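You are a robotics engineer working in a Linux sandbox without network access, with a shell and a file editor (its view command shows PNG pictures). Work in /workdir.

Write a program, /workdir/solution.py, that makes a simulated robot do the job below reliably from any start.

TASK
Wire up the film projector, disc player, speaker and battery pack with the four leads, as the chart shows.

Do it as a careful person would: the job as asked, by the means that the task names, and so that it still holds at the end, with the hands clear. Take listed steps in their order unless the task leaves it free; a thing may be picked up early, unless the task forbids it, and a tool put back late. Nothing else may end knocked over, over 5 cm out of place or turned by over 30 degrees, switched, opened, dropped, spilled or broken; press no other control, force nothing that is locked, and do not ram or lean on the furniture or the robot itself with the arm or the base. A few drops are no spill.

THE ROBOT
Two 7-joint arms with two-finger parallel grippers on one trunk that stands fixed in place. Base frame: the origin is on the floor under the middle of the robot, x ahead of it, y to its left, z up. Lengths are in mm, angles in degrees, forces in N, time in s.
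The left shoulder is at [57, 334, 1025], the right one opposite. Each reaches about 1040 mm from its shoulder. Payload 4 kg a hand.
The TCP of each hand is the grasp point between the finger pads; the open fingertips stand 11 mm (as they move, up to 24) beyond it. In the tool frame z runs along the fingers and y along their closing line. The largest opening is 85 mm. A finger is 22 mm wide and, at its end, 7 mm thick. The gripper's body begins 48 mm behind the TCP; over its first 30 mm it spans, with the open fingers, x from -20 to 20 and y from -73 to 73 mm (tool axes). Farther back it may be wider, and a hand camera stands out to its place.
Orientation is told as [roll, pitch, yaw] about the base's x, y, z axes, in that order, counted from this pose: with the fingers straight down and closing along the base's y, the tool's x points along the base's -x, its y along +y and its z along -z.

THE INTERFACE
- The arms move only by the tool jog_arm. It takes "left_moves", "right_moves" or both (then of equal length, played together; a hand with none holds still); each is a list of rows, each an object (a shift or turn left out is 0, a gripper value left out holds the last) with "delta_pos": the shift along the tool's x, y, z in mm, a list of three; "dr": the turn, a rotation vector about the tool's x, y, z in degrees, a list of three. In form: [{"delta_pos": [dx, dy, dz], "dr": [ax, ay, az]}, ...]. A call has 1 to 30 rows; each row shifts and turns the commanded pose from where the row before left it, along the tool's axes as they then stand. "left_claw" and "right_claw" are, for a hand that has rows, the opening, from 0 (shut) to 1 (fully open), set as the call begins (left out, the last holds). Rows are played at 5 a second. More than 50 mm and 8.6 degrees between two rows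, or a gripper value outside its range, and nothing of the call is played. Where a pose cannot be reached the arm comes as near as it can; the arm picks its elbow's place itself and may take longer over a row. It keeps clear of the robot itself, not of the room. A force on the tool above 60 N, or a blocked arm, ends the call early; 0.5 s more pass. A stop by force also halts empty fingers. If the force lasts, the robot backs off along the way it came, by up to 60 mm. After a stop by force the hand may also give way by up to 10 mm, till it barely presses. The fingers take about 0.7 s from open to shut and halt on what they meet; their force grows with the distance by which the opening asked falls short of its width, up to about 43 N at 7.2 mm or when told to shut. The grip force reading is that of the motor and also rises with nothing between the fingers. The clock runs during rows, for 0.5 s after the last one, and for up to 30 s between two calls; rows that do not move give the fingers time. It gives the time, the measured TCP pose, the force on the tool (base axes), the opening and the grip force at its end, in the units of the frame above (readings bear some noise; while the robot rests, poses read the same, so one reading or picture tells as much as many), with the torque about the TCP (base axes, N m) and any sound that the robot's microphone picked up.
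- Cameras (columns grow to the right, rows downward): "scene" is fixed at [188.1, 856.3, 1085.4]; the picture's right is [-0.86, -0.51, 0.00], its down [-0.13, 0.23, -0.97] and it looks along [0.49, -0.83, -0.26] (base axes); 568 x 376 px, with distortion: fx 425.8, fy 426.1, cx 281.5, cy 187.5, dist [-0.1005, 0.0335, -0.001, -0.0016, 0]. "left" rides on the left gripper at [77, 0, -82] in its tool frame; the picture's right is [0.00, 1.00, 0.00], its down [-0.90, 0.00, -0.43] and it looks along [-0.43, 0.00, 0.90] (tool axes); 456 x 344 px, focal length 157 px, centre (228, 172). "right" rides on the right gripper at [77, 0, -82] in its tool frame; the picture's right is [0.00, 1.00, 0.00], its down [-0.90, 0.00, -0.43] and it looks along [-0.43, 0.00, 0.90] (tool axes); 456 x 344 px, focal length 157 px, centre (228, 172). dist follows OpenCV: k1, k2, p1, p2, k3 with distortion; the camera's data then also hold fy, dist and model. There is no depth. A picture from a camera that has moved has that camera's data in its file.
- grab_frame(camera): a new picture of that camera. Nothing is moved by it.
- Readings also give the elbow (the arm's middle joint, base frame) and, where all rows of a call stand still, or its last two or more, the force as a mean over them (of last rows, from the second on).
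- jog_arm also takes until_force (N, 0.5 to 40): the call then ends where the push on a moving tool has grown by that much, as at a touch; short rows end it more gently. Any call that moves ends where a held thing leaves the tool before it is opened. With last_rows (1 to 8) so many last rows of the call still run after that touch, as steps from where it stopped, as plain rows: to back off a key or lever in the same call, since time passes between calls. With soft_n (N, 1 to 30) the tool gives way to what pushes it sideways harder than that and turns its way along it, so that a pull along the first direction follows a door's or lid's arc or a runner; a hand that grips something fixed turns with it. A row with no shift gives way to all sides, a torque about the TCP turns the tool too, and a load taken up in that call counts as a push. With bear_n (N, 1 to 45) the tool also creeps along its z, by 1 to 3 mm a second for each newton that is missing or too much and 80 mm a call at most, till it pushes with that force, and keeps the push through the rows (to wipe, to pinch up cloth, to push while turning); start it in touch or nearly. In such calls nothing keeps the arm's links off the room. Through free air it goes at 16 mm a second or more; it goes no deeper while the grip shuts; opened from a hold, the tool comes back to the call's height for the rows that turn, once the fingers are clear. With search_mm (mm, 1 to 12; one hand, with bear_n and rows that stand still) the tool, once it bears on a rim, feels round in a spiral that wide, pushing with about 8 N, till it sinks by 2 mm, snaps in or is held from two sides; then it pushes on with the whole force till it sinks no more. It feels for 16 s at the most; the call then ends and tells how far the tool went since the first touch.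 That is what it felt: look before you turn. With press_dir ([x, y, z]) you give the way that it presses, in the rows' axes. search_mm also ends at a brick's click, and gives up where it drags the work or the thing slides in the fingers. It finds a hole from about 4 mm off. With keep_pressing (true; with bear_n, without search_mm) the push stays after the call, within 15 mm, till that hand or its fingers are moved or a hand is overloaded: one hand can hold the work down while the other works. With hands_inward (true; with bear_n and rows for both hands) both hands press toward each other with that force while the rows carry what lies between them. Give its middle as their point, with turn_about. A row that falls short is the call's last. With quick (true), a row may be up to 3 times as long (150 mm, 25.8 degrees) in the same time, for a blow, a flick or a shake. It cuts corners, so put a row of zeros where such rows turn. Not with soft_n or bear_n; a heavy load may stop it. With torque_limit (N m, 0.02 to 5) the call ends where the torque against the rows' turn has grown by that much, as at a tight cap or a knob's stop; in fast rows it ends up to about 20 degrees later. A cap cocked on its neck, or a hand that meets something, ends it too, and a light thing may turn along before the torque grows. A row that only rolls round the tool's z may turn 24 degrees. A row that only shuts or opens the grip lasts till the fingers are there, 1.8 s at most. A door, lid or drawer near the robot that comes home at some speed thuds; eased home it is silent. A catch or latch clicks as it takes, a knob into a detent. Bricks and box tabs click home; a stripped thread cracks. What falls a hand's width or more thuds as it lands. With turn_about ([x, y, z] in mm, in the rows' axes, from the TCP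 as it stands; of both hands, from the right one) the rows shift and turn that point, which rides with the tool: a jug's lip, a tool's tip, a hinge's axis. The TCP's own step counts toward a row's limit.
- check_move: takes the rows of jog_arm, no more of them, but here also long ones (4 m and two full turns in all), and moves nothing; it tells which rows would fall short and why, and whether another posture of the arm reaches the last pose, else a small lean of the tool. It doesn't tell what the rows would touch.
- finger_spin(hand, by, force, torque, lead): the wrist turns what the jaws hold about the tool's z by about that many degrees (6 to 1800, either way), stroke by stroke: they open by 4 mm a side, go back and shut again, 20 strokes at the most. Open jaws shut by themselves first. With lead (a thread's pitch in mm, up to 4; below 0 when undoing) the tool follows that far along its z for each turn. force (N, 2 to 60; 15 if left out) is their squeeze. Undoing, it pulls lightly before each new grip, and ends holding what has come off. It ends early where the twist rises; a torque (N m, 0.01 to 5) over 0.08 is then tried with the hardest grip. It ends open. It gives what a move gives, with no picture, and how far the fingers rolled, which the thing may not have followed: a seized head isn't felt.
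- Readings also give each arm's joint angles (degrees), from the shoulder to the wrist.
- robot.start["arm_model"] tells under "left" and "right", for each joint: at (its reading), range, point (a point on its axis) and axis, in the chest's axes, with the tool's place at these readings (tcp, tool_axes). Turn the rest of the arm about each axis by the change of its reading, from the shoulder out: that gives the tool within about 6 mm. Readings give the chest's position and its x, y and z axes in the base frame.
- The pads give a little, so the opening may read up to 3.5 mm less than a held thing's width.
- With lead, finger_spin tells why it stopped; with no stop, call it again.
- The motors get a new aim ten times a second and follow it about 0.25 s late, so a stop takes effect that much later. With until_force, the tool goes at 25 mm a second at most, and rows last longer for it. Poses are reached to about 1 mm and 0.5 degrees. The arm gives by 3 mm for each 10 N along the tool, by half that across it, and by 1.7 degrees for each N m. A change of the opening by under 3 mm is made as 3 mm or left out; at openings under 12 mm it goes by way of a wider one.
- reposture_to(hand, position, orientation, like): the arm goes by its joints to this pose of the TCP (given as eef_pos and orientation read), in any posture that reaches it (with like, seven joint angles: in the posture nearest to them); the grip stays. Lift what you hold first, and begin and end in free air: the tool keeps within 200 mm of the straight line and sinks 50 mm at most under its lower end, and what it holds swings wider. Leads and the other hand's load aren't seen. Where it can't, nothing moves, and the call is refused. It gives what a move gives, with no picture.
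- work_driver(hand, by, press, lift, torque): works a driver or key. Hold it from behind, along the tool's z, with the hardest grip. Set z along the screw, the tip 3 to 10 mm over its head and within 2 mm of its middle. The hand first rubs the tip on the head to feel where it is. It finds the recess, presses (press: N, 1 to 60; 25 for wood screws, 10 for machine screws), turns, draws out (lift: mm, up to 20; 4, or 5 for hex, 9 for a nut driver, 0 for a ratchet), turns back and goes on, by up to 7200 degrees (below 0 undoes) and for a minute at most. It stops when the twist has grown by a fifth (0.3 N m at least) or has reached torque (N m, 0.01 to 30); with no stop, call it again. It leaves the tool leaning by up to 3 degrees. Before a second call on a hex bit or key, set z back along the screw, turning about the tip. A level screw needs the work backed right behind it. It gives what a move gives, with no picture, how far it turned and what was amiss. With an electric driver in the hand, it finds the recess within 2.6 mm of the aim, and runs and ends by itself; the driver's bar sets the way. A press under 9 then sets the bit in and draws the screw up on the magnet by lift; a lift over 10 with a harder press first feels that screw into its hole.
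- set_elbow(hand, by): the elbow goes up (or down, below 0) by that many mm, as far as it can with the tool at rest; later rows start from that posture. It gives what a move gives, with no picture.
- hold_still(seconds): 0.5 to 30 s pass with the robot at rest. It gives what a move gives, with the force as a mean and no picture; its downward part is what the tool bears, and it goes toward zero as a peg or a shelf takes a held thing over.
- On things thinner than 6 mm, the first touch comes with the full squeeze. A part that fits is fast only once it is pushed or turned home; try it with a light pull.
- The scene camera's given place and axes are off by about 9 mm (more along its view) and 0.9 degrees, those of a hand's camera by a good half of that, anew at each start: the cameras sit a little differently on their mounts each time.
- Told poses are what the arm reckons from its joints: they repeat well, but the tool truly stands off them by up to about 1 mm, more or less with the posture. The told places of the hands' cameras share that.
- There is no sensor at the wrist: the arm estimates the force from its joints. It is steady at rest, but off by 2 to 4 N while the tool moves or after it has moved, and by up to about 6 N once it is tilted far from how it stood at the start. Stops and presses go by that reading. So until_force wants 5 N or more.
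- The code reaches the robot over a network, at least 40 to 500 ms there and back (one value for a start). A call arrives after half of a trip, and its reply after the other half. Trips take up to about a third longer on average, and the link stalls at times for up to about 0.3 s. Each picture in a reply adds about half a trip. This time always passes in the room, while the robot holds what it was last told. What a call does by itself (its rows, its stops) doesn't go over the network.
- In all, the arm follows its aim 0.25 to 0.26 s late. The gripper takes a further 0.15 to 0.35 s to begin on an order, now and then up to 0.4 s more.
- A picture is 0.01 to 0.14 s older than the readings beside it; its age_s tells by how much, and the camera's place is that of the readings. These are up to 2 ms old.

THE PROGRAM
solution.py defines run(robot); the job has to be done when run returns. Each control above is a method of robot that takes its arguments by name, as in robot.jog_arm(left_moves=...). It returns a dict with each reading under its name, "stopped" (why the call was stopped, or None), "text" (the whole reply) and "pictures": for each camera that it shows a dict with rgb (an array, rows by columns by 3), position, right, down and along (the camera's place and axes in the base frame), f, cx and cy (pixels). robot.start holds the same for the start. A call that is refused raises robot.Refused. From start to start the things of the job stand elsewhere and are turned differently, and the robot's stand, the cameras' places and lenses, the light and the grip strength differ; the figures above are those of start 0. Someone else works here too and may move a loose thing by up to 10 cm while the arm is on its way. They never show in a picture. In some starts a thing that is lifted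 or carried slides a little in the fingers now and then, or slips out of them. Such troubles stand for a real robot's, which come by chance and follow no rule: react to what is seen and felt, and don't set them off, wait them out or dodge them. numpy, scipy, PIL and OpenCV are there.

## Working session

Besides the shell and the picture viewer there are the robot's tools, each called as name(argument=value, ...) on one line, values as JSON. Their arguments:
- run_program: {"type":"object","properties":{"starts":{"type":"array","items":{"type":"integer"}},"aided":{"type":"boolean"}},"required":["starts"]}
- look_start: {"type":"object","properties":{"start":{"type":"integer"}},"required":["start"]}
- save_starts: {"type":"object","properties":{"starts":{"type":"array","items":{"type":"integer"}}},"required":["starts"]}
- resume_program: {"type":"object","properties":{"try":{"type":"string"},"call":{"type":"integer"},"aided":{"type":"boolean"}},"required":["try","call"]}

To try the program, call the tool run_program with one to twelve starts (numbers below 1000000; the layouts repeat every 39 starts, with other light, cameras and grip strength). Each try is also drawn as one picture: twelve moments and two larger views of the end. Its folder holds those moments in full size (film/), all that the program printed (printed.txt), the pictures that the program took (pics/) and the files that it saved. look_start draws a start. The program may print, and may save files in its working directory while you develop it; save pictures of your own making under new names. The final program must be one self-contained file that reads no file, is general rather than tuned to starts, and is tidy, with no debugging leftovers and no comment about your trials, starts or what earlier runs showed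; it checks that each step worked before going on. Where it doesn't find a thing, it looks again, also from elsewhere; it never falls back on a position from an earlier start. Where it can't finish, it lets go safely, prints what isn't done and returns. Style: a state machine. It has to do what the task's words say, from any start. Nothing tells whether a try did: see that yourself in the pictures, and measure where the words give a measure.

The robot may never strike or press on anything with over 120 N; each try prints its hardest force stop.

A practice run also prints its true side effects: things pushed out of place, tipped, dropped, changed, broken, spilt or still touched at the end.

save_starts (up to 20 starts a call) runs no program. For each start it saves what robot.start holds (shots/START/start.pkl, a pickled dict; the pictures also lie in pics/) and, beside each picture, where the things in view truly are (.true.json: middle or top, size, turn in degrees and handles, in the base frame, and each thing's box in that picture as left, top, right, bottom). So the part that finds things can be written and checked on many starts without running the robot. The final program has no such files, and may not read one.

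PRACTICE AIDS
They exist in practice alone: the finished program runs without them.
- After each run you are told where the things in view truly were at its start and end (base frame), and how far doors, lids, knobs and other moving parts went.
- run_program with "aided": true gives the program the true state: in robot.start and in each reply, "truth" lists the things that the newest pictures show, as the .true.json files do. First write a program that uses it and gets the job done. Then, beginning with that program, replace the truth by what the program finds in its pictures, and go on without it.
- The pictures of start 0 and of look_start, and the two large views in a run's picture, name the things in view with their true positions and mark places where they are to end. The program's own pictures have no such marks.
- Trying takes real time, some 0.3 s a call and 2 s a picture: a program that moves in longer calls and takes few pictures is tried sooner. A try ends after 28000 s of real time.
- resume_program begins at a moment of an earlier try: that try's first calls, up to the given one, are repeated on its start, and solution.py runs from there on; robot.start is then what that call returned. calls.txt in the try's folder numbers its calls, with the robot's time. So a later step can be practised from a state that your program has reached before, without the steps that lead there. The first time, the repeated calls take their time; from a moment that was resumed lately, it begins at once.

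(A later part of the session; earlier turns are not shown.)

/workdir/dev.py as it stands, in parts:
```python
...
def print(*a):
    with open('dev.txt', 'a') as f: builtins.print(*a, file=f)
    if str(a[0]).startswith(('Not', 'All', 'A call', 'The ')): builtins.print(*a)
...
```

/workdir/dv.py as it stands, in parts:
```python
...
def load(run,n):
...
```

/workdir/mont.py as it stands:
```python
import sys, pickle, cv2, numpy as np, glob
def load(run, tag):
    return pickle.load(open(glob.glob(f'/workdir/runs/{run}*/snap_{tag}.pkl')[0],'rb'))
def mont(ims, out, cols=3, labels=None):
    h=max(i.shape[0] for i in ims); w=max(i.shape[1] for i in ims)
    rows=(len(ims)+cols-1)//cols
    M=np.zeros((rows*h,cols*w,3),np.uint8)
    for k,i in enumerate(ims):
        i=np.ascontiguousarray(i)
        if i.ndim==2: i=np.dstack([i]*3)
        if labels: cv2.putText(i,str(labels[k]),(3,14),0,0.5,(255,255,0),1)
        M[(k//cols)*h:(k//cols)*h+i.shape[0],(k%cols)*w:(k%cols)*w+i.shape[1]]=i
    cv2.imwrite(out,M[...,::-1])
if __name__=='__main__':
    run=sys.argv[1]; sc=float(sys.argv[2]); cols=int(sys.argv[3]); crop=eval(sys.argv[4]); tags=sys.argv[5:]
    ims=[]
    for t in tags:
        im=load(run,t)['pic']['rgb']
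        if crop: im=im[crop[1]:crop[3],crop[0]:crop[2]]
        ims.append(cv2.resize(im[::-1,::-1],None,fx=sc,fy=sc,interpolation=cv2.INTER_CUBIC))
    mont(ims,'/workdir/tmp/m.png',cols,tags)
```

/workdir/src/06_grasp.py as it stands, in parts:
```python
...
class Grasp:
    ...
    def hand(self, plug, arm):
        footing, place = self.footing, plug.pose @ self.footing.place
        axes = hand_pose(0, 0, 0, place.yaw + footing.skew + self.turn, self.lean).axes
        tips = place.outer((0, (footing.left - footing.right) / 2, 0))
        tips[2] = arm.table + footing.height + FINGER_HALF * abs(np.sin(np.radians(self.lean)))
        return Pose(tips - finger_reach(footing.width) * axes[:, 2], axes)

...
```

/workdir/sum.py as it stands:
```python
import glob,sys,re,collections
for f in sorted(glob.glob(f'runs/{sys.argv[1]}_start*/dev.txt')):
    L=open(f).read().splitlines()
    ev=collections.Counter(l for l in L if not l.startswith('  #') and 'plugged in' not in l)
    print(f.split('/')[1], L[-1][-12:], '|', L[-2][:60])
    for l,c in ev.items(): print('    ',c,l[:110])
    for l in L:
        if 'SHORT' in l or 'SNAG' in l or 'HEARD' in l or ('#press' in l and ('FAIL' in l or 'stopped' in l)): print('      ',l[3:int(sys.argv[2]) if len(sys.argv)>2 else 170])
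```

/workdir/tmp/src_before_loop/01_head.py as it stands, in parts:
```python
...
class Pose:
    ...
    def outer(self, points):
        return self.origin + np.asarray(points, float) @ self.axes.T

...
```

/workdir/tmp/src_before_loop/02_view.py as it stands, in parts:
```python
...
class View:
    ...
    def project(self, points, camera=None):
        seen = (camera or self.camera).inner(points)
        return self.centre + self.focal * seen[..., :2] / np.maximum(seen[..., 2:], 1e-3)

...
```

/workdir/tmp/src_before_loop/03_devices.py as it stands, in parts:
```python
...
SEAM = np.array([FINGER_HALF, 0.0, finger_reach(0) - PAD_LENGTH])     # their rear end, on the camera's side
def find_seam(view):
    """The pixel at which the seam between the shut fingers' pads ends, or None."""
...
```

```bash
cd /workdir && python sum.py 026 260
```

```text
026_start12  v103 t=588  | All four leads are plugged in.
     1 VIDEO IN of the film projector: the plug is moved out of the other leads' way
026_start15  v108 t=538  | All four leads are plugged in.
     1 VIDEO IN of the film projector: the plug is moved out of the other leads' way
026_start18 v240 t=1267  | All four leads are plugged in.
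     1 SOUND IN of the speaker: the fingers shut to 0.0 mm
     1 SOUND OUT of the film projector: the plug is moved out of the other leads' way
     1 19 V of the battery pack: the plug hasn't snapped home
     1 19 V of the battery pack: pressed home
     1 SOUND OUT of the film projector: the fingers shut to 0.0 mm
     2 SOUND OUT of the film projector: the plug isn't where it seemed to be
     2 No loose green plug is in sight.
     1 VIDEO OUT of the disc player: the plug is moved out of the other leads' way
     1 SOUND OUT of the film projector: the plug has slipped out of the fingers
     1 SOUND OUT of the film projector: the fingers shut to 9.2 mm
     1 SOUND OUT of the film projector: the plug is laid down to be taken anew
       press barrel FAIL   w 0.0 maxF 16 lat [2.  1.7] off [4.6 6. ] 0.4:3(0.5) 1.5:5(0.1) 3.0:7(-0.4) 3.8:11(-0.5) 4.7:14(0.2) 5.1:14(0.8) 5.0:16(1.6) 15.2:1(6.0)
       MOVE SHORT right [767.5 -99.1 906.7   0.   12.    0. ] [ 767.3 -128.4  907.7   -0.    12.     0.1] [-0.5  0.  -0.6] 
       MOVE SHORT right [ 637.9 -228.   829.5    0.1   -0.1   -0. ] [ 612.4 -223.5  834.2   53.9   16.2   -0.4] [ 0.4  0.3 -0.9] stopped in row 3 (right hand): the held thing left the tool; the commanded pose is now the measured 
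       SNAG in sight v171 ['', 'stopped in row 3 (right hand): the held thing left the tool; the commanded pose is now the']
       MOVE SHORT right [766.4 -99.6 906.7   0.   12.    0. ] [ 766.8 -126.7  907.5    0.4   12.    -0. ] [ 0.3  0.6 -0.1] 
       MOVE SHORT right [ 621.9 -291.   771.1    0.    -0.     0. ] [ 621.9 -291.   819.3    0.     0.2   -0.1] [-0.2  0.4 -0.2] stopped in row 2 (right hand): the held thing left the tool; the commanded pose is now the measured 
       MOVE SHORT right [767.  -99.5 906.7   0.   12.    0. ] [ 766.4 -126.6  907.2    0.2   12.     0.1] [ 0.1  0.3 -0.4] 
026_start2  v116 t=622  | All four leads are plugged in.
     1 VIDEO OUT of the disc player: the plug is moved out of the other leads' way
026_start20  v115 t=628  | All four leads are plugged in.
     1 SOUND IN of the speaker: the plug is moved out of the other leads' way
     1 SOUND OUT of the film projector: the plug is moved out of the other leads' way
026_start22  v102 t=629  | All four leads are plugged in.
     1 VIDEO OUT of the disc player: the plug is moved out of the other leads' way
026_start23  v103 t=568  | All four leads are plugged in.
     1 19 V of the battery pack: the plug is laid down to be taken anew
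     1 VIDEO OUT of the disc player: the plug is laid down to be taken anew
026_start26  v103 t=619  | All four leads are plugged in.
     1 VIDEO OUT of the disc player: the plug is moved out of the other leads' way
026_start29  v110 t=662  | All four leads are plugged in.
     1 VIDEO IN of the film projector: the plug is moved out of the other leads' way
     1 VIDEO OUT of the disc player: the plug is moved out of the other leads' way
026_start31  v105 t=656  | All four leads are plugged in.
     1 VIDEO IN of the film projector: the plug is moved out of the other leads' way
026_start4  v104 t=598  | All four leads are plugged in.
     1 19 V IN of the film projector: the plug is laid down to be taken anew
     1 VIDEO OUT of the disc player: the plug is moved out of the other leads' way
026_start7  v111 t=632  | All four leads are plugged in.
     1 SOUND IN of the speaker: the plug is moved out of the other leads' way
     1 SOUND OUT of the film projector: the plug is moved out of the other leads' way
```

```bash
cd /workdir && grep -v "#sees\|#locate" runs/026_start18/dev.txt | cut -c1-190 | sed -n 3,140p
```

```text
  #cal [(array([-6.8, -0.5, -7.2,  0. , -0. ,  0.4]), np.float64(739.81)), (array([  1.1,  -1.5, -13.9,  -0.2,   0.4,  -0.2]), np.float64(744.67))] {'b': array([708. ,  31.8,  -0. ]), 'd': a
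  #search red [('barrel', array([ 651.6, -208.5]), 7, 0.89), ('barrel', array([ 662.4, -296.8]), 5, 0.87)]
  #search green [('jack', array([ 586.3, -260.5]), 38, 0.9), ('jack', array([ 649. , -347.1]), 33, 0.87)]
  #search blue [('HDMI', array([659.1, 129.3]), -8, 0.9), ('HDMI', array([ 611.1, -137.2]), -12, 0.88)]
  #search white [('USB-C', array([609.3, 272.6]), -30, 0.87), ('USB-A', array([538.2, 152. ]), -31, 0.89)]
  #clear -> APPROACH v24 t=90 
  #plan right SHIFT [-14.5   0. ] 0.8 6 6 [ 649.3 -348.6  769.9   32.5   -0. ] [ 648.  -422.1] inway
SOUND IN of the speaker: the fingers shut to 0.0 mm
  #grip -> CHOOSE v26 t=109 right
  #search red [('barrel', array([ 651.3, -210.5]), 7, 0.74), ('barrel', array([ 662.8, -299.5]), 7, 0.74)]
  #search green [('jack', array([ 587. , -259.4]), 39, 0.91)]
  #search blue [('HDMI', array([660.7, 128.6]), -8, 0.89), ('HDMI', array([ 612.3, -136.8]), -13, 0.87)]
  #search white [('USB-C', array([610. , 272.2]), -30, 0.86), ('USB-A', array([538. , 151.9]), -31, 0.9)]
  #clear -> APPROACH v47 t=191 
  #plan right SHIFT [-14.5   0. ] 0.8 6 6 [ 586.5 -261.2  769.9   37.7   -0. ] [ 583.  -179.4] inway
  #grip -> LAY_DOWN v49 t=210 right
SOUND OUT of the film projector: the plug is moved out of the other leads' way
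  #lay_down -> CHOOSE v49 t=224 right
  #search red [('barrel', array([ 653.4, -210.7]), 7, 0.81), ('barrel', array([ 663., -300.]), 7, 0.88)]
  #search green [('jack', array([ 585.8, -178.7]), 16, 0.9), ('jack', array([ 627.6, -326.2]), -14, 0.88)]
  #search blue [('HDMI', array([660.6, 128.5]), -7, 0.9), ('HDMI', array([ 612.5, -137.1]), -13, 0.87)]
  #search white [('USB-C', array([610. , 272.3]), -30, 0.87), ('USB-A', array([538.2, 151.8]), -31, 0.9)]
  #clear -> CHOOSE v54 t=243 
  #search red [('barrel', array([ 653.6, -210.8]), 7, 0.83), ('barrel', array([ 662.7, -300.1]), 7, 0.87)]
  #plan right PLUG_IN [-14.5   0. ] 0.8 6 6 [ 645.  -211.8  772.2    7.5   20. ] False 
  #hold w 11.2 None true-est [ 0.7  0.9 -4.7] dyaw -0 dpitch 0
  #grip -> SIGHT v59 t=265 right
  #hold w 11.2 [-0.2  0. ] true-est [ 0.   0.4 -4.7] dyaw -0 dpitch 0
  #press barrel FAIL   w 0.0 maxF 16 lat [2.  1.7] off [4.6 6. ] 0.4:3(0.5) 1.5:5(0.1) 3.0:7(-0.4) 3.8:11(-0.5) 4.7:14(0.2) 5.1:14(0.8) 5.0:16(1.6) 15.2:1(6.0)
  #push -> RELEASE v62 t=303 right
19 V of the battery pack: the plug hasn't snapped home
  #seated 19 V of the battery pack v64 (array([-0.3, -0.4,  0. ]), 1, 0.9, 'true-est [-1.9  1.2 -5.7] dyaw -0 dpitch -3')
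  #press barrel SNAP snap  w 6.1 maxF 14 lat [2.4 3.3] off [1.4 2. ] 9.6:5(-1.0) 9.6:10(-1.1) 11.1:12(0.3) 11.2:14(0.3) 14.2:12(2.0)
19 V of the battery pack: pressed home
  #reseat -> CHOOSE v64 t=337 right
  #search red [('barrel', array([ 597.6, -210.1]), -71, 0.79)]
  #plan left PLUG_IN [-14.5   0. ] 0.8 6 6 [ 593.4 -198.7  767.3  -68.6   27. ] False 
  #hold w 11.9 None true-est [ 1.2 -0.7  2.2] dyaw -1 dpitch 5
  #grip -> SIGHT v68 t=366 left
  #hold w 11.9 [7.  0.2] true-est [ 0.7 -0.1  1.7] dyaw -7 dpitch 5
  #press barrel SNAP snap  w 11.9 maxF 18 lat [2.1 2.9] off [1.1 0.9] -0.1:0(-0.2) 1.2:3(-0.2) 2.2:6(0.2) 3.7:8(0.6) 4.4:13(0.7) 4.8:13(0.6) 5.3:14(0.7) 5.8:14(0.9) 6.6:18(0.9) 10.2:14(-0.1)
  #push -> RELEASE v71 t=397 left
19 V IN of the film projector: plugged in
  #search green [('jack', array([ 606.3, -158.4]), 21, 0.91), ('jack', array([ 628.7, -326.7]), -13, 0.78)]
  #search blue [('HDMI', array([661. , 129.4]), -8, 0.9), ('HDMI', array([ 613.4, -137.9]), -13, 0.91)]
  #search white [('USB-C', array([609.7, 272.6]), -30, 0.87), ('USB-A', array([538.1, 152.1]), -30, 0.9)]
  #clear -> CHOOSE v74 t=420 
  #search green [('jack', array([ 606. , -158.1]), 21, 0.91), ('jack', array([ 628.8, -326.5]), -13, 0.81)]
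  #plan right PLUG_IN [-14.5   0. ] 0.8 6 6 [ 616.5 -324.3  772.2  -13.1   27. ] False 
  #hold w 10.5 None true-est [-1.   0.8 -5.2] dyaw 1 dpitch 0
  #grip -> SIGHT v78 t=444 right
  #hold w 10.5 [-0.5 -0.2] true-est [-0.7  1.4 -4.5] dyaw 1 dpitch 0
  #press jack SNAP snap  w 9.9 maxF 10 lat [1.3 1.5] off [0.3 0.7] -0.2:2(-0.2) 2.2:4(-0.2) 4.1:4(0.1) 6.6:7(0.4) 7.9:9(0.7) 10.4:10(0.5) 12.8:10(0.7)
  #push -> RELEASE v81 t=463 right
SOUND IN of the speaker: plugged in
  #search green [('jack', array([ 611.9, -213.3]), 67, 0.89)]
  #plan right PLUG_IN [-14.5   0. ] 0.8 6 6 [ 608.3 -221.9  772.2   66.9   20. ] False 
SOUND OUT of the film projector: the fingers shut to 0.0 mm
  #grip -> CHOOSE v84 t=485 right
  #search green [('jack', array([ 608.1, -221.3]), -112, 0.59)]
SOUND OUT of the film projector: the plug isn't where it seemed to be
  #approach -> CHOOSE v98 t=542 
  #search green []
No loose green plug is in sight.
  #seated SOUND IN of the speaker v118 (array([-3.7,  0.4,  0. ]), 0, 0.85, 'true-est [ 0.9  0.5 -4.7] dyaw -1 dpitch 1')
  #seated VIDEO IN of the film projector v120 None
  #MOVE SHORT right [767.5 -99.1 906.7   0.   12.    0. ] [ 767.3 -128.4  907.7   -0.    12.     0.1] [-0.5  0.  -0.6] 
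  #seated 19 V IN of the film projector v121 (array([-0.5, -1. ,  0. ]), 0, 0.9, 'true-est [-0.9  0.2 -3.7] dyaw -2 dpitch 3')
  #seated SOUND OUT of the film projector v122 None
  #seated 5 V of the battery pack v124 None
  #seated 19 V of the battery pack v125 (array([-0.8,  0.2,  0. ]), 0, 0.91, 'true-est [0.9 0.  0.2] dyaw -0 dpitch 1')
  #seated 5 V IN of the disc player v127 None
  #seated VIDEO OUT of the disc player v128 None
  #inspect -> CHOOSE v128 t=643 
  #search blue [('HDMI', array([659.9, 129.2]), -8, 0.9), ('HDMI', array([ 613.3, -137. ]), -12, 0.87)]
  #search white [('USB-C', array([609.9, 272.5]), -31, 0.87), ('USB-A', array([538.2, 152.2]), -31, 0.9)]
  #search green [('jack', array([ 611. , -213.2]), 68, 0.9)]
  #clear -> CHOOSE v131 t=665 
  #search blue [('HDMI', array([660.6, 129.6]), -7, 0.9), ('HDMI', array([ 613.6, -136.8]), -13, 0.87)]
  #plan right PLUG_IN [-14.5   0. ] 0.8 6 6 [ 603.6 -135.7  771.9  -10.    20. ] False 
  #hold w 20.7 None true-est [-0.4 -0.1 -4.7] dyaw -0 dpitch -0
  #grip -> SIGHT v135 t=689 right
  #hold w 20.7 [-0.2 -0.2] true-est [-0.3 -0.2 -3.5] dyaw -1 dpitch 0
  #press HDMI SNAP snap  w 20.7 maxF 14 lat [0.9 5.7] off [0.2 0.4] 0.0:2(-0.1) 1.7:7(-0.4) 2.8:10(-0.3) 3.9:13(-0.2) 4.5:14(-0.2) 7.8:9(-0.2)
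  #push -> RELEASE v138 t=713 right
VIDEO IN of the film projector: plugged in
  #search white [('USB-C', array([610. , 272.5]), -30, 0.87), ('USB-A', array([538.5, 151.8]), -31, 0.91)]
  #search blue [('HDMI', array([660. , 128.7]), 4, 0.9)]
  #search green [('jack', array([ 611.5, -213.1]), 67, 0.89)]
  #clear -> APPROACH v141 t=736 
  #plan left SHIFT [-14.5   0. ] 0.8 6 6 [658.1 128.1 764.7   1.4  -0. ] [600.   35.7] inway
  #grip -> LAY_DOWN v143 t=759 left
VIDEO OUT of the disc player: the plug is moved out of the other leads' way
  #lay_down -> CHOOSE v143 t=771 left
  #search white [('USB-C', array([609.9, 272.5]), -30, 0.87), ('USB-A', array([538.3, 151.7]), -31, 0.9)]
  #search blue [('HDMI', array([599.2,  36.2]), -4, 0.91)]
  #search green [('jack', array([ 611.7, -212.6]), 68, 0.77)]
  #clear -> CHOOSE v146 t=784 
  #search white [('USB-C', array([610.2, 272.2]), -30, 0.87), ('USB-A', array([538.1, 151.9]), -31, 0.9)]
  #plan left PLUG_IN [-14.5   0. ] 0.8 6 6 [601.5 277.3 767.3 -30.5  20. ] False 
  #hold w 13.3 None true-est [ 2.  -0.3  0.7] dyaw 0 dpitch -0
  #grip -> SIGHT v150 t=809 left
  #hold w 13.3 [0. 0.] true-est [ 1.2 -0.7  0.8] dyaw -1 dpitch 0
  #press USB-C SNAP snap  w 12.9 maxF 9 lat [1.  2.2] off [0.3 0.1] 0.2:1(0.1) 1.7:5(0.1) 2.9:9(-0.1) 5.8:8(-0.1)
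  #push -> RELEASE v153 t=828 left
5 V IN of the disc player: plugged in
  #search white [('USB-A', array([539.7, 151.9]), -38, 0.89)]
  #plan left PLUG_IN [-14.5   0. ] 0.8 6 6 [532.  158.1 767.2 -38.   20. ] False 
  #hold w 17.3 None true-est [ 1.9 -0.5  0.2] dyaw -0 dpitch 0
  #grip -> SIGHT v157 t=856 left
  #hold w 17.3 [-0.2  2. ] true-est [ 1.6 -0.6 -0.2] dyaw -0 dpitch 0
  #press USB-A SNAP snap  w 16.7 maxF 13 lat [1.3 1.2] off [0.6 0.2] -0.7:2(-0.2) 1.5:3(-0.2) 2.4:7(-0.2) 5.3:7(-0.1) 5.4:11(-0.1) 8.0:13(-0.1)
  #push -> RELEASE v160 t=881 left
5 V of the battery pack: plugged in
  #search blue [('HDMI', array([598.9,  35.9]), -4, 0.91)]
  #plan left PLUG_IN [-14.5   0. ] 0.8 6 6 [590.4  36.7 767.1  -3.6  20. ] False 
  #hold w 20.7 None true-est [ 2.1 -0.5  0.2] dyaw -0 dpitch -0
  #grip -> SIGHT v164 t=900 left
  #hold w 20.7 [-0.2  0. ] true-est [ 2.1 -1.   0.3] dyaw 0 dpitch 0
  #press HDMI SNAP snap  w 20.7 maxF 16 lat [5.7 4.4] off [1.7 0.8] -0.8:3(0.1) 0.6:6(-0.1) 1.8:9(0.0) 4.1:10(0.2) 7.0:9(0.0) 10.6:7(-0.1) 13.0:8(-0.0) 13.0:13(-0.0) 13.2:15(0.1) 13.4:16(0.1
  #push -> RELEASE v167 t=932 left
VIDEO OUT of the disc player: plugged in
  #search green [('jack', array([ 611.2, -213.3]), 68, 0.88)]
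  #plan right PLUG_IN [-14.5   0. ] 0.8 6 6 [ 608.  -222.1  772.2   67.1   20. ] False 
  #hold w 9.5 None true-est [-0.6  0.6 -5.2] dyaw -2 dpitch -0
  #grip -> SIGHT v171 t=962 right
  #MOVE SHORT right [ 637.9 -228.   829.5    0.1   -0.1   -0. ] [ 612.4 -223.5  834.2   53.9   16.2   -0.4] [ 0.4  0.3 -0.9] stopped in row 3 (right hand): the held thing left the tool; the 
  #SNAG in sight v171 ['', 'stopped in row 3 (right hand): the held thing left the tool; the commanded pose is now the']
SOUND OUT of the film projector: the plug has slipped out of the fingers
  #recover -> CHOOSE v171 t=966 right
  #search green [('jack', array([ 615.7, -219.5]), 66, 0.89)]
  #plan right PLUG_IN [-18.   0.] 0.8 6 6 [ 610.8 -231.8  772.2   66.3   20. ] False 
SOUND OUT of the film projector: the fingers shut to 9.2 mm
  #grip -> CHOOSE v174 t=984 right
  #search green [('jack', array([ 610.5, -228.9]), -113, 0.59)]
SOUND OUT of the film projector: the plug isn't where it seemed to be
  #approach -> CHOOSE v188 t=1036 
  #search green []
```

```bash
cd /workdir && grep -h "#cal " runs/02[0-6]_start*/dev.txt -H | python -c "
import sys,re
for l in sys.stdin:
    r=l.split('/')[1]; t=re.findall(r'float64\(([\d.]+)\)',l); m=re.findall(r'\(array\(\[([^\]]*)\]',l)
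    if r.startswith(('023','024','025','026')): print(r,t,[ ' '.join(x.replace(',',' ').split()) for x in m])
" | sort -k1,1 | awk '{print}' | cut -c1-150; cat src/02_view.py src/03_devices.py
```

```text
023_start12 ['739.35', '739.63'] ['7.6 -4.2 0. -0.3 -0.2 0.1', '-4.5 -1.9 9.2 0.1 0.3 0.4']
023_start15 ['740.74', '738.99'] ['1.6 -2.6 3.2 -0.4 -0.3 0.', '-3.8 -3.9 -1.1 -0.1 -0.2 -0.3']
023_start16 ['739.69', '739.5'] ['2.2 -4.2 -0.8 -0.7 0.2 -0.1', '0.9 4.6 -2.1 0.1 -0.4 0.1']
023_start18 ['739.85', '739.47'] ['-6.8 -0.3 -7.1 0.1 -0.1 0.4', '0.9 -6. -11.3 -0.2 0.5 -0.3']
023_start2 ['739.79', '740.14'] ['1.6 -3.1 0.1 0.2 0.7 -0.5', '-1.5 2.5 -4.4 -0.3 -0.2 0.2']
023_start20 ['738.75', '740.74'] ['4.3 1.8 -0.6 0.1 0.3 0.5', '-1.8 -2.1 -2.4 0. 0.3 -0.4']
023_start22 ['739.41', '740.69'] ['2.3 2.3 -4.8 -0.2 0.3 -0.9', '-0.9 1.1 1.9 0. -0. -0.3']
023_start29 ['739.69', '740.44'] ['0.8 1.4 1.6 -0.1 0.1 -0.3', '-0.6 -3.3 -0.2 -0.2 0.3 -0.5']
023_start31 ['739.98', '739.31'] ['3.6 -3.1 -5.1 -0.5 -0.6 -0.1', '1.8 -0.2 16.4 -0. -0.1 -0.4']
023_start33 ['740.23', '741.01'] ['6.5 4.6 -4. -0.5 0.5 -0.3', '0.3 2.3 3.8 -0.4 1.2 -0.2']
023_start35 ['740.8', '740.77'] ['-0.4 0.2 -4.3 -0.3 -0.3 -0.1', '6.3 -2.4 4.2 0.3 0.4 -0.3']
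023_start4 ['739.98', '740.57'] ['3.7 0.3 -1.3 -0.4 0.4 0.1', '0.5 6.2 8.2 -0.8 0.5 0.5']
024_start0 ['739.52', '738.81'] ['2.7 -2.7 2. -0.7 -0.1 -0.6', '-3.4 4.5 -8.7 -0. -0.1 0.2']
024_start1 ['739.3', '739.99'] ['1. 5.2 0.5 0. -0.3 0.4', '-3.5 -2.4 4.8 0. -0.5 0.2']
024_start13 ['738.32', '738.96'] ['4.6 -1. -11.2 0. -0.1 0.5', '-1.8 -5.4 -7.9 -0.3 0.4 -0.1']
024_start16 ['739.4', '739.56'] ['2.4 -4.3 -0.9 -0.6 0.1 -0.', '0.6 4.7 -2.3 0.1 -0.4 0.2']
024_start25 ['739.41', '739.34'] ['3.2 2.8 0.2 -0.7 0.4 -0.9', '-3.5 2.3 -13.9 0.2 0.3 0.4']
024_start27 ['739.8', '740.67'] ['2.2 -0. -0.9 0.6 0. 0.3', '-1.3 0.7 -1.9 -0.3 0.3 0.1']
024_start3 ['740.14', '740.51'] ['5.8 -0.4 -5.3 -0.5 0.1 0.2', '4.8 -1.8 -5.1 -0.3 -0.4 -0.1']
024_start30 ['738.25', '740.54'] ['-6.3 4.4 -8.2 -0.1 0.2 0.2', '-3.1 -0.5 8.8 -0.5 0.4 0.3']
024_start34 ['739.44', '738.81'] ['3.4 -0.5 4.8 -0. -0.3 0.1', '0.6 1. 17.8 -0.6 -0.3 -0.1']
024_start37 ['740.24', '739.67'] ['-0.2 0.4 -12.1 -0.2 -0.3 0.4', '-5.6 1.3 14. -0.3 -0.3 -0.3']
024_start5 ['740.07', '740.84'] ['2.3 -1.1 2.7 -0.5 0.5 -0.2', '-1.2 4.5 -12.8 -0. -0.1 -0.']
024_start6 ['739.29', '740.01'] ['-0.5 -0.2 -3.3 0.4 0.1 -0.3', '3.5 -3.7 -7.5 -0.2 -0.1 -0.2']
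025_start10 ['739.05', '739.46'] ['-8.9 1.8 5.5 0.2 0.5 0.1', '3.3 -4.4 -0.4 -0.2 0.7 0.1']
025_start11 ['738.89', '740.33'] ['-1.3 0.4 -12.3 -0. -0. -0.4', '-8.5 -3.1 10.7 -0.6 0.9 0.3']
025_start14 ['739.73', '741.29'] ['-0.8 -2.9 -5. -0.2 -0.3 -0.', '-0.7 -0.1 -2.6 -0.4 0.2 -0.3']
025_start17 ['737.95', '739.11'] ['0.1 -2.8 0.3 -0.1 -0.1 -0.', '0.3 -2.4 4.4 -0.3 0.9 -0.']
025_start19 ['739.63', '740.05'] ['0. 0.3 7.7 0. 0.3 0.3', '-1.4 -2.2 -8.9 -0.3 -0.9 0.6']
025_start21 ['739.06', '740.01'] ['0.6 0.9 5.2 0.4 0.2 0.2', '-3.7 -1.7 2.8 0.1 0.6 0.1']
025_start23 ['739.34', '739.78'] ['0.7 5.4 -8.1 0.1 0.4 0.5', '-6.6 -3.5 -2. 0.5 0.5 -0.']
025_start24 ['740.19', '740.16'] ['-2.1 -0.6 -9.5 -0.3 0.6 -0.1', '2.5 -2.8 6.1 -0.3 -0.1 -0.2']
025_start28 ['742.16', '739.7'] ['-4.8 -0.1 -0.8 -0.5 -0.3 -0.2', '0. -5.6 5.1 -0.5 -0.5 0.2']
025_start7 ['738.87', '740.39'] ['-4.2 -1.4 2.1 -0.3 0.5 -0.4', '-2.4 -0.8 -6.6 -0.2 0.4 -0.5']
025_start8 ['739.69', '739.78'] ['-5.5 4. 5.2 0.7 -0.1 -0.', '4.7 -7.1 -2.8 -0.1 0.5 0.2']
025_start9 ['739.06', '739.67'] ['-3.1 -1.9 -6.1 0.4 0.1 0.2', '-3.7 0.2 -0.1 0.1 0.4 -0.']
026_start12 ['739.38', '739.99'] ['7.3 -4.2 -0.9 -0.3 -0. 0.1', '-4.6 -2.2 8.9 -0. 0.4 0.4']
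026_start15 ['740.65', '739.03'] ['1.6 -2.3 3.2 -0.4 -0.3 0.', '-4.1 -4.2 -1.5 -0.1 -0.1 -0.4']
026_start18 ['739.81', '744.67'] ['-6.8 -0.5 -7.2 0. -0. 0.4', '1.1 -1.5 -13.9 -0.2 0.4 -0.2']
026_start2 ['739.46', '739.84'] ['1.4 -3.2 -0.1 0.2 0.7 -0.5', '-1.4 2.7 -4.2 -0.2 -0.2 0.2']
026_start20 ['738.75', '740.62'] ['4.7 1.7 0.1 -0. 0.2 0.5', '-1.8 -2.2 -2.2 0. 0.4 -0.4']
026_start22 ['739.4', '740.26'] ['3. 2.5 -4.5 -0.2 0.2 -0.9', '-0.7 1.4 1.8 0.3 -0. -0.3']
026_start23 ['739.17', '739.52'] ['0.7 5.9 -7.5 0.2 0.4 0.5', '-6.2 -4.1 -1.6 0.4 0.3 0.2']
026_start26 ['740.26', '740.81'] ['-0.6 -1.8 3.9 -0.2 0. 0.', '-1.2 3.5 2. 0. 0.1 0.4']
026_start29 ['739.69', '740.35'] ['0.3 1.2 1. -0.1 0.1 -0.3', '-0.1 -3.2 0.1 -0.2 0.1 -0.4']
026_start31 ['739.91', '739.54'] ['3.5 -2.7 -5.1 -0.4 -0.5 -0.2', '2.3 -0.6 16.3 -0.3 -0.3 -0.4']
026_start4 ['740.15', '740.13'] ['4.1 -0.1 -1.8 -0.5 0.4 0.1', '0.5 6.2 8.5 -0.6 0.4 0.4']
026_start7 ['738.87', '740.57'] ['-4. -1.3 2.2 -0.3 0.4 -0.4', '-2.3 -1.1 -6.8 -0.3 0.4 -0.4']
# ---------------------------------------------------------------------------------------------
# Pictures
# ---------------------------------------------------------------------------------------------


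class View:
    """A hand camera's picture. mount holds the camera's shift and turn from its told pose."""
    NEAREST = 10.0

    def __init__(self, picture, hand, opening, mount=None):
        self.rgb = picture["rgb"].astype(np.float32)
        self.focal, self.centre = picture["f"], np.array([picture["cx"], picture["cy"]])
        u, _, vt = np.linalg.svd(np.stack([picture[key] for key in ("right", "down", "along")], 1))
        self.told = Pose(np.array(picture["position"], float), u @ vt)
        self.hand, self.calibrated = hand, mount is not None
        self.camera = self.mounted(mount) if self.calibrated else self.told
        fingers = [hand.outer(solid) for solid in finger_solids(opening)]
        self.clear = 1.0 - self.covered(fingers, margin=0 if self.calibrated else 10)

    def mounted(self, mount):
        return self.told.moved(*mount[:3]).turned(mount[3:])

    def project(self, points, camera=None):
        seen = (camera or self.camera).inner(points)
        return self.centre + self.focal * seen[..., :2] / np.maximum(seen[..., 2:], 1e-3)

    def pixel_size(self, point):
        return self.camera.inner(point)[2] / self.focal

    def on_plane(self, pixels, plane):
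        """Where the pixels' rays meet the plane x = 0 of a pose."""
        rays = np.concatenate([(pixels - self.centre) / self.focal, np.ones(pixels.shape[:-1] + (1,))], -1)
        rays = rays @ self.camera.axes.T @ plane.axes
        eye = plane.inner(self.camera.origin)
        return eye - rays * (eye[0] / rays[..., :1])

    def sample(self, image, points):
        """The image's values at a two-dimensional array of points; zero outside the picture."""
        pixels = np.clip(self.project(points), -9, 9999).astype(np.float32)
        return cv2.remap(image, pixels[..., 0], pixels[..., 1], cv2.INTER_LINEAR)

    def covered(self, solids, margin):
        """The pixels that these convex solids cover, widened by a margin."""
        mask = np.zeros(self.rgb.shape[:2], np.uint8)
        for corners in solids:
            depth = self.camera.inner(corners)[:, 2] - self.NEAREST
            cuts = [a + (b - a) * p / (p - q) for a, p in zip(corners, depth) if p > 0
                    for b, q in zip(corners[depth < 0], depth[depth < 0])]
            if depth.max() > 0:
                pixels = self.project(np.vstack([corners[depth > 0], *cuts]))
                cv2.fillConvexPoly(mask, cv2.convexHull(np.round(16 * pixels).astype(np.int32)), 1, shift=4)
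        return cv2.dilate(mask, np.ones((2 * margin + 1,) * 2, np.uint8)).astype(np.float32)


def face_points(face, lefts, heights):
    """Points on a device's face, as rows of heights and columns of distances to the left."""
    return face.outer(grid((0,), heights, lefts)[:, (0, 2, 1)].reshape(len(heights), len(lefts), 3))


# ---------------------------------------------------------------------------------------------
# Finding the devices and their sockets
# ---------------------------------------------------------------------------------------------


def face_pattern(device):
    """Points on a device's face and on the table before it, with the log of their colours."""
    end = device.width / 2 - STRIP_INSET
    along = span(-end + 3, end - 3, device.width / 11)
    beside = SOCKET_HEIGHT + np.array([-7, 7])
    body = [6, 20, 52, 62] + ([75, 87] if device.height > 90 else [])
    parts = [(grid((0,), along, beside), device.strip_rgb),
             (grid((0,), (-end + 3, end - 3), (30, 34, 38, 42)), device.strip_rgb),
             (grid((0,), (-end - 3, end + 3), span(26, 46, 3)), device.body_rgb),
             (grid((0,), along, body), device.body_rgb),
             (grid((-12,), along, (0,)), TABLE_RGB),
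             (grid((0,), (-end - 12, end + 12), (2, 5)), TABLE_RGB)]
    colours = np.vstack([np.tile(np.log(np.add(rgb, 15.0)), (len(points), 1)) for points, rgb in parts])
    return np.vstack([points for points, _ in parts]), colours


def face_scores(view, device, places):
    """How well the picture correlates with the face at each place (rows of x, y, z, yaw)."""
    points, colours = face_pattern(device)
    image = np.dstack([np.log(view.rgb + 15.0), view.clear])
    scores = []
    for part in np.array_split(places, 1 + len(places) // 4000):
        yaw = np.radians(part[:, 3:])
        world = np.stack([part[:, 0:1] + np.cos(yaw) * points[:, 0] - np.sin(yaw) * points[:, 1],
                          part[:, 1:2] + np.sin(yaw) * points[:, 0] + np.cos(yaw) * points[:, 1],
                          part[:, 2:3] + points[:, 2]], -1)
        got = view.sample(image, world)
        seen = (got[..., 3:] > 0.99).astype(np.float32)
        count = seen.sum(1, keepdims=True) + 1e-6
        found, wanted = (seen * (v - (seen * v).sum(1, keepdims=True) / count)
                         for v in (got[..., :3], colours[None].astype(np.float32)))
        power = [(v * v).sum((1, 2)) + 1e-6 for v in (found, wanted)]
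        likeness = (found * wanted).sum((1, 2)) / np.sqrt(power[0] * power[1])
        contrast = np.minimum(1.0, 2.0 * np.sqrt(np.minimum(power[0] / power[1], power[1] / power[0])))
        before = got[:, points[:, 0] < 0]
        bare_wood = np.minimum(1.0, 1.5 * (before[..., 0] - before[..., 2] > 0.45).mean(1))
        scores.append(likeness * contrast * bare_wood * np.minimum(1.0, 2.2 * count.ravel() / len(points)))
    return np.concatenate(scores)


def search_face(view, device, places):
    """The best of the places, refined, with its score."""
    scores = face_scores(view, device, places)
    best = places[scores.argmax()]
    for shift, turn in ((3.0, 2.0), (1.0, 0.7)):
        steps = np.arange(-4, 5)
        places = best + grid(shift * steps, shift * steps, (0,), turn * steps)
        scores = face_scores(view, device, places)
        best = places[scores.argmax()]
    return level_pose(*best), scores.max()


class HoleMap:
    """How much like a socket's dark hole the face looks, up to a reach round the hole's place."""
    STEP = 0.25

    def __init__(self, view, face, offset, kind, reach, border):
        self.middle = np.array([offset, SOCKET_HEIGHT])
        self.slack = int(reach / self.STEP)
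        self.likeness = np.zeros((2 * self.slack + 1,) * 2, np.float32)
        size = view.pixel_size(face.outer((0, *self.middle)))
        if not 0 < size < 0.6 * min(kind.hole):
            return
        half = np.array(kind.hole) / 2
        extent = np.round((half + border) / self.STEP).astype(int)
        across, up = np.meshgrid(*(self.STEP * np.arange(-n, n + 1) for n in extent))
        hole = np.hypot(across, up) < half[0] if kind.is_round else (abs(across) < half[0]) & (abs(up) < half[1])
        hole = cv2.GaussianBlur(hole.astype(np.float32), (0, 0), 0.7 * size / self.STEP)
        points = face_points(face, *(m + self.STEP * np.arange(-n, n + 1)
                                     for m, n in zip(self.middle, extent + self.slack)))
        patch = view.sample(view.rgb.mean(2), points)
        inside, around, clear = (cv2.matchTemplate(image, weight / weight.sum(), cv2.TM_CCORR) for image, weight in
                                 ((patch, hole ** 3), (patch, (1 - hole) ** 3), (view.sample(view.clear, points), hole)))
        self.likeness = cv2.matchTemplate(patch, 1 - hole, cv2.TM_CCOEFF_NORMED)
        self.likeness[(inside > 0.75 * around) | (around < 20) | (clear < 0.9)] = 0

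    def cells(self, spots):
        return np.round((spots - self.middle) / self.STEP).astype(int) + self.slack

    def merit(self, spots):
        """The best likeness near each of these spots on the face, from 0 (no hole) to 1."""
        near = cv2.GaussianBlur(cv2.dilate(self.likeness, np.ones((13, 13), np.uint8)), (0, 0), 2)
        column, row = np.clip(self.cells(spots) + 1, 0, len(near) + 1).T
        return np.clip((np.pad(near, 1)[row, column] - 0.6) / 0.4, 0, 1)

    def peak(self, spot):
        """The middle of the hole that shows near that spot, or None."""
        cells = np.moveaxis(np.indices(self.likeness.shape)[::-1], 0, -1)
        near = self.likeness * (np.linalg.norm(cells - self.cells(spot), axis=-1) * self.STEP < 3.0)
        best = cells.reshape(-1, 2)[near.argmax()]
        if near.max() < 0.8 or abs(best - self.slack).max() > self.slack - 3:
            return None
        weight = np.clip(self.likeness - near.max() + 0.04, 0, None)
        weight *= np.linalg.norm(cells - best, axis=-1) * self.STEP < 1.5
        return self.middle + self.STEP * (np.tensordot(weight, cells, 2) / weight.sum() - self.slack)


def find_holes(view, sockets, face, reach, border=4.0):
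    """Those of a face's sockets that show as holes, with the face up to reach off: the pixel of each."""
    maps = [HoleMap(view, face, socket.offset, socket.kind, reach + 3, border) for socket in sockets]
    errors = grid(span(-reach, reach, 4), span(-reach, reach, 1.5), span(-reach / 2, reach / 2, 1.5), (-6, -3, 0, 3, 6))
    turn = np.radians(errors[:, 3])
    spots = []
    for socket in sockets:
        points = errors[:, :3] + socket.offset * np.stack([-np.sin(turn), np.cos(turn), 0 * turn], 1) + SOCKET_HEIGHT * UP
        spots.append(view.on_plane(view.project(face.outer(points)), face)[:, 1:])
    merit = sum(holes.merit(places) for holes, places in zip(maps, spots))
    best = np.argmax(merit - 0.05 * np.linalg.norm(errors / (reach, reach, reach, 10), axis=1))
    peaks = {socket: holes.peak(places[best]) for socket, holes, places in zip(sockets, maps, spots)}
    return {socket: view.project(face.outer((0, *peak))) for socket, peak in peaks.items() if peak is not None}


def find_strip_edge(view, device, face):
    """Pixels along the lower edge of the strip."""
    step = 0.25
    lefts = span(-device.width / 2 + 12, device.width / 2 - 12, 3.0)
    heights = SOCKET_HEIGHT - STRIP_HALF + step * np.arange(-20, 21)
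    points = face_points(face, lefts, heights)
    contrast = np.subtract(device.strip_rgb, device.body_rgb).astype(np.float32)
    profile = view.sample(view.rgb @ (contrast / np.linalg.norm(contrast)), points)
    slope = np.gradient(cv2.GaussianBlur(profile, (1, 9), 2), axis=0)
    peak = slope.max(0)
    usable = (view.sample(view.clear, points).min(0) > 0.99) & (peak > 0)
    usable &= abs(slope.argmax(0) - 20) < 15
    if usable.sum() < 8:
        return np.zeros((0, 2))
    usable &= peak > 0.4 * np.median(peak[usable])
    weight = np.clip(slope - 0.6 * peak, 0, None)[:, usable]
    weight[abs(np.arange(41)[:, None] - slope.argmax(0)[usable]) > 8] = 0
    edge = (weight * heights[:, None]).sum(0) / weight.sum(0)
    return view.project(face.outer(np.stack([0 * edge, lefts[usable], edge], 1)))


def refine_face(view, device, sockets, face, reach, border=4.0):
    """Fits a face's place to its empty sockets and its yaw to its strip. Gives it and the sockets seen."""
    holes = find_holes(view, sockets, face, reach, border) if sockets else {}
    firmness = (0.01, 0.01 if holes else 2.0, 10.0 if view.calibrated else 0.1, (6 / reach) ** 2, 0.7)
    for use_edge in (False, True, True):
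        edge = find_strip_edge(view, device, face) if use_edge else np.zeros((0, 2))
        start = np.array([*face.origin, face.yaw, 0.0])

        def misfit(p):
            pose = level_pose(*p[:4])
            off_line = view.on_plane(edge, pose)[:, 2] - (SOCKET_HEIGHT - STRIP_HALF + p[4])
            off_hole = [2.0 * (view.project(pose.outer(socket.place)) - pixel) for socket, pixel in holes.items()]
            return np.concatenate([off_line, *off_hole, (p - start) * firmness])

        face = level_pose(*least_squares(misfit, start, loss="cauchy" if use_edge else "linear", f_scale=0.6).x[:4])
    return face, [socket for socket, pixel in holes.items()
                  if np.linalg.norm(view.project(face.outer(socket.place)) - pixel) < 1.5]


PAD_HALF, PAD_LENGTH = 5.8, 37.5                              # of both light pads together, when they are shut
SEAM = np.array([FINGER_HALF, 0.0, finger_reach(0) - PAD_LENGTH])     # their rear end, on the camera's side


def find_seam(view):
    """The pixel at which the seam between the shut fingers' pads ends, or None."""
    step, slack = 0.1, 80
    across, along = step * np.arange(-100 - slack, 101 + slack), step * np.arange(-25 - slack, 151 + slack)
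    points = view.hand.outer(SEAM + grid((0,), across, along)).reshape(len(across), len(along), 3)
    pads = np.outer(1 + np.tanh(PAD_HALF - abs(across[slack:-slack])), 1 + np.tanh(along[slack:-slack] / 1.5))
    likeness = cv2.matchTemplate(view.sample(view.rgb.mean(2), points), pads.astype(np.float32), cv2.TM_CCOEFF_NORMED)
    best = np.array(np.unravel_index(likeness.argmax(), likeness.shape))
    return view.project(view.hand.outer(SEAM + (0, *(step * (best - slack))))) if likeness.max() > 0.7 else None


def calibrate(sightings, seams, faces):
    """Solves for a camera's mount, the table's height and the faces from holes seen in several views.

    Each sighting is a view, a socket and its pixel; each seam a view and the pixel of the fingers' seam.
    Also gives the likely error of the mount.
    """
    devices = list({socket.device: None for _, socket, _ in sightings})
    start = np.concatenate([np.zeros(6), [TABLE_GUESS]] + [[*faces[d].origin[:2], faces[d].yaw] for d in devices])
    doubt = np.array([30.0] * 3 + [3.0] * 3 + [100.0] + [300.0, 300.0, 20.0] * len(devices))

    def poses(p):
        return {d: level_pose(p[7 + 3 * i], p[8 + 3 * i], p[6], p[9 + 3 * i]) for i, d in enumerate(devices)}

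    def misfit(p):
        placed = poses(p)
        cameras = {view: view.mounted(p[:6]) for view in {sighting[0] for sighting in sightings}}
        errors = [view.project(placed[socket.device].outer(socket.place), cameras[view]) - pixel
                  for view, socket, pixel in sightings]
        errors += [10 * (view.project(view.hand.outer(SEAM), view.mounted(p[:6])) - pixel) for view, pixel in seams]
        return np.concatenate(errors + [(p - start) / doubt])

    fit = least_squares(misfit, start, loss="soft_l1", f_scale=0.3)
    scatter = max(0.15, 1.5 * np.median(abs(fit.fun[:2 * len(sightings)])))
    error = scatter * np.sqrt(np.diag(np.linalg.inv(fit.jac.T @ fit.jac))[:3].sum())
    return fit.x[:6], fit.x[6], poses(fit.x), error
```

```bash
cd /workdir && head -4 runs/026_start18/dev.txt | cut -c1-400; head -3 runs/023_start18/dev.txt | cut -c1-400; cat > tmp/t41.py <<'EOF'
import sys; sys.path.insert(0,'/workdir')
from dv import *
from PIL import Image
ims=[]
for run in ('026_start18','023_start18'):
  for n in range(1,22):
    d=load(run,n)
    if d['state']=='calibrate' and d['arm']=='right':
        print(run,n,d['opening'],d['mount'],round(d['table'],2),{k[:2]:np.round(v,1).tolist() for k,v in d['faces'].items()})
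        if d['opening']<5:
            v=d['v']; px=find_seam(v); print('  seam',px, v.project(v.hand.outer(SEAM)))
            im=cv2.resize(v.rgb.astype(np.uint8),None,fx=8,fy=8,interpolation=cv2.INTER_CUBIC)
            c=((px+.5)*8-.5).astype(int); cv2.circle(im,tuple(map(int,c)),3,(255,0,0),-1)
            ims.append(im[c[1]-300:c[1]+200,c[0]-300:c[0]+300][::-1,::-1])
Image.fromarray(np.hstack(ims)).save('tmp/m.png')
EOF
python tmp/t41.py
```

```text
  #survey -> CALIBRATE v6 t=16 
  #calibrate -> CHOOSE v20 t=65 
  #cal [(array([-6.8, -0.5, -7.2,  0. , -0. ,  0.4]), np.float64(739.81)), (array([  1.1,  -1.5, -13.9,  -0.2,   0.4,  -0.2]), np.float64(744.67))] {'b': array([708. ,  31.8,  -0. ]), 'd': array([716.4, 217.4,   1. ]), 's': array([ 743.4, -418.9,   -0.4]), 'f': array([ 729.8, -194.3,    0.1])}
  #search red [('barrel', array([ 651.6, -208.5]), 7, 0.89), ('barrel', array([ 662.4, -296.8]), 5, 0.87)]
  #survey -> CALIBRATE v6 t=15 
  #calibrate -> CHOOSE v21 t=72 
  #cal [(array([-6.8, -0.3, -7.1,  0.1, -0.1,  0.4]), np.float64(739.85)), (array([  0.9,  -6. , -11.3,  -0.2,   0.5,  -0.3]), np.float64(739.47))] {'b': array([708.1,  31.6,  -0. ]), 'd': array([716.8, 217.4,   1. ]), 's': array([ 744.5, -419.2,    0.4]), 'f': array([ 729.8, -194.4,    0.1])}
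026_start18 7 85.3 None 740.0 {'ba': [714.7, 38.9, 737.1, 0.2], 'di': [723.7, 223.9, 736.7, 1.8], 'sp': [743.4, -418.9, 738.3, -0.4], 'fi': [742.7, -198.6, 738.5, 0.4]}
026_start18 8 85.3 [-0.01  0.12 -0.07 -0.01  0.05  0.06] 738.46 {'ba': [714.7, 38.9, 737.1, 0.2], 'di': [723.7, 223.9, 736.7, 1.8], 'sp': [743.4, -418.9, 738.3, -0.4], 'fi': [742.6, -198.2, 738.5, -0.3]}
026_start18 9 85.3 [  2.38  -4.62 -11.7   -0.07   0.04   0.06] 740.36 {'ba': [714.7, 38.9, 737.1, 0.2], 'di': [723.7, 223.9, 736.7, 1.8], 'sp': [743.4, -418.9, 738.3, -0.4], 'fi': [730.2, -195.9, 740.4, -0.3]}
026_start18 10 85.3 [  2.    -1.83 -12.92  -0.04  -0.06  -0.02] 743.13 {'ba': [714.7, 38.9, 737.1, 0.2], 'di': [723.7, 223.9, 736.7, 1.8], 'sp': [743.4, -418.9, 738.3, -0.4], 'fi': [730.6, -196.7, 743.1, -0.2]}
026_start18 11 85.3 [  1.38   1.32 -15.57  -0.29   0.06  -0.05] 748.3 {'ba': [714.7, 38.9, 737.1, 0.2], 'di': [723.7, 223.9, 736.7, 1.8], 'sp': [743.4, -418.9, 738.3, -0.4], 'fi': [730.0, -196.9, 748.3, -0.0]}
026_start18 12 0.0 [  1.38   1.32 -15.57  -0.29   0.06  -0.05] 748.3 {'ba': [714.7, 38.9, 737.1, 0.2], 'di': [723.7, 223.9, 736.7, 1.8], 'sp': [743.4, -418.9, 738.3, -0.4], 'fi': [730.0, -196.9, 748.3, -0.0]}
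  seam [224.99 219.7 ] [225.57 214.57]
026_start18 13 85.3 [  1.62  -1.6  -13.79  -0.29   0.13  -0.03] 744.86 {'ba': [714.7, 38.9, 737.1, 0.2], 'di': [723.7, 223.9, 736.7, 1.8], 'sp': [743.4, -418.9, 738.3, -0.4], 'fi': [730.3, -196.3, 744.9, -0.1]}
026_start18 14 85.3 [  1.52  -1.5  -13.84  -0.23   0.18  -0.02] 744.7 {'ba': [714.7, 38.9, 737.1, 0.2], 'di': [723.7, 223.9, 736.7, 1.8], 'sp': [743.4, -418.9, 738.3, -0.4], 'fi': [730.4, -196.2, 744.7, -0.2]}
023_start18 7 85.3 None 740.0 {'ba': [714.3, 38.8, 737.0, 0.9], 'di': [723.4, 224.2, 736.7, 2.1], 'sp': [744.5, -419.2, 737.8, 0.4], 'fi': [742.6, -198.5, 738.3, -0.6]}
023_start18 8 85.3 [-0.    0.12 -0.07 -0.01  0.06  0.11] 738.52 {'ba': [714.3, 38.8, 737.0, 0.9], 'di': [723.4, 224.2, 736.7, 2.1], 'sp': [744.5, -419.2, 737.8, 0.4], 'fi': [742.5, -198.3, 738.5, -0.4]}
023_start18 9 85.3 [  2.5   -4.37 -11.58  -0.02   0.06   0.07] 740.37 {'ba': [714.3, 38.8, 737.0, 0.9], 'di': [723.4, 224.2, 736.7, 2.1], 'sp': [744.5, -419.2, 737.8, 0.4], 'fi': [730.4, -195.8, 740.4, -0.3]}
023_start18 10 85.3 [  1.93  -2.19 -12.91  -0.03   0.04   0.05] 742.85 {'ba': [714.3, 38.8, 737.0, 0.9], 'di': [723.4, 224.2, 736.7, 2.1], 'sp': [744.5, -419.2, 737.8, 0.4], 'fi': [730.4, -196.4, 742.8, -0.3]}
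023_start18 11 85.3 [  0.82   1.1  -15.77  -0.31   0.26  -0.06] 748.33 {'ba': [714.3, 38.8, 737.0, 0.9], 'di': [723.4, 224.2, 736.7, 2.1], 'sp': [744.5, -419.2, 737.8, 0.4], 'fi': [729.8, -196.6, 748.3, 0.0]}
023_start18 12 85.3 [  0.7   -2.01 -13.78  -0.28   0.36  -0.11] 744.52 {'ba': [714.3, 38.8, 737.0, 0.9], 'di': [723.4, 224.2, 736.7, 2.1], 'sp': [744.5, -419.2, 737.8, 0.4], 'fi': [730.1, -196.3, 744.5, 0.1]}
023_start18 13 85.3 [  1.05  -2.37 -13.66  -0.29   0.28  -0.1 ] 744.12 {'ba': [714.3, 38.8, 737.0, 0.9], 'di': [723.4, 224.2, 736.7, 2.1], 'sp': [744.5, -419.2, 737.8, 0.4], 'fi': [730.2, -196.3, 744.1, 0.1]}
023_start18 14 0.0 [  1.05  -2.37 -13.66  -0.29   0.28  -0.1 ] 744.12 {'ba': [714.3, 38.8, 737.0, 0.9], 'di': [723.4, 224.2, 736.7, 2.1], 'sp': [744.5, -419.2, 737.8, 0.4], 'fi': [730.2, -196.3, 744.1, 0.1]}
  seam [225.16 227.23] [225.75 220.21]
023_start18 15 85.3 [  1.1   -5.77 -11.47  -0.05   0.41  -0.23] 739.22 {'ba': [714.3, 38.8, 737.0, 0.9], 'di': [723.4, 224.2, 736.7, 2.1], 'sp': [744.5, -419.2, 737.8, 0.4], 'fi': [729.8, -195.8, 739.2, 0.2]}
```

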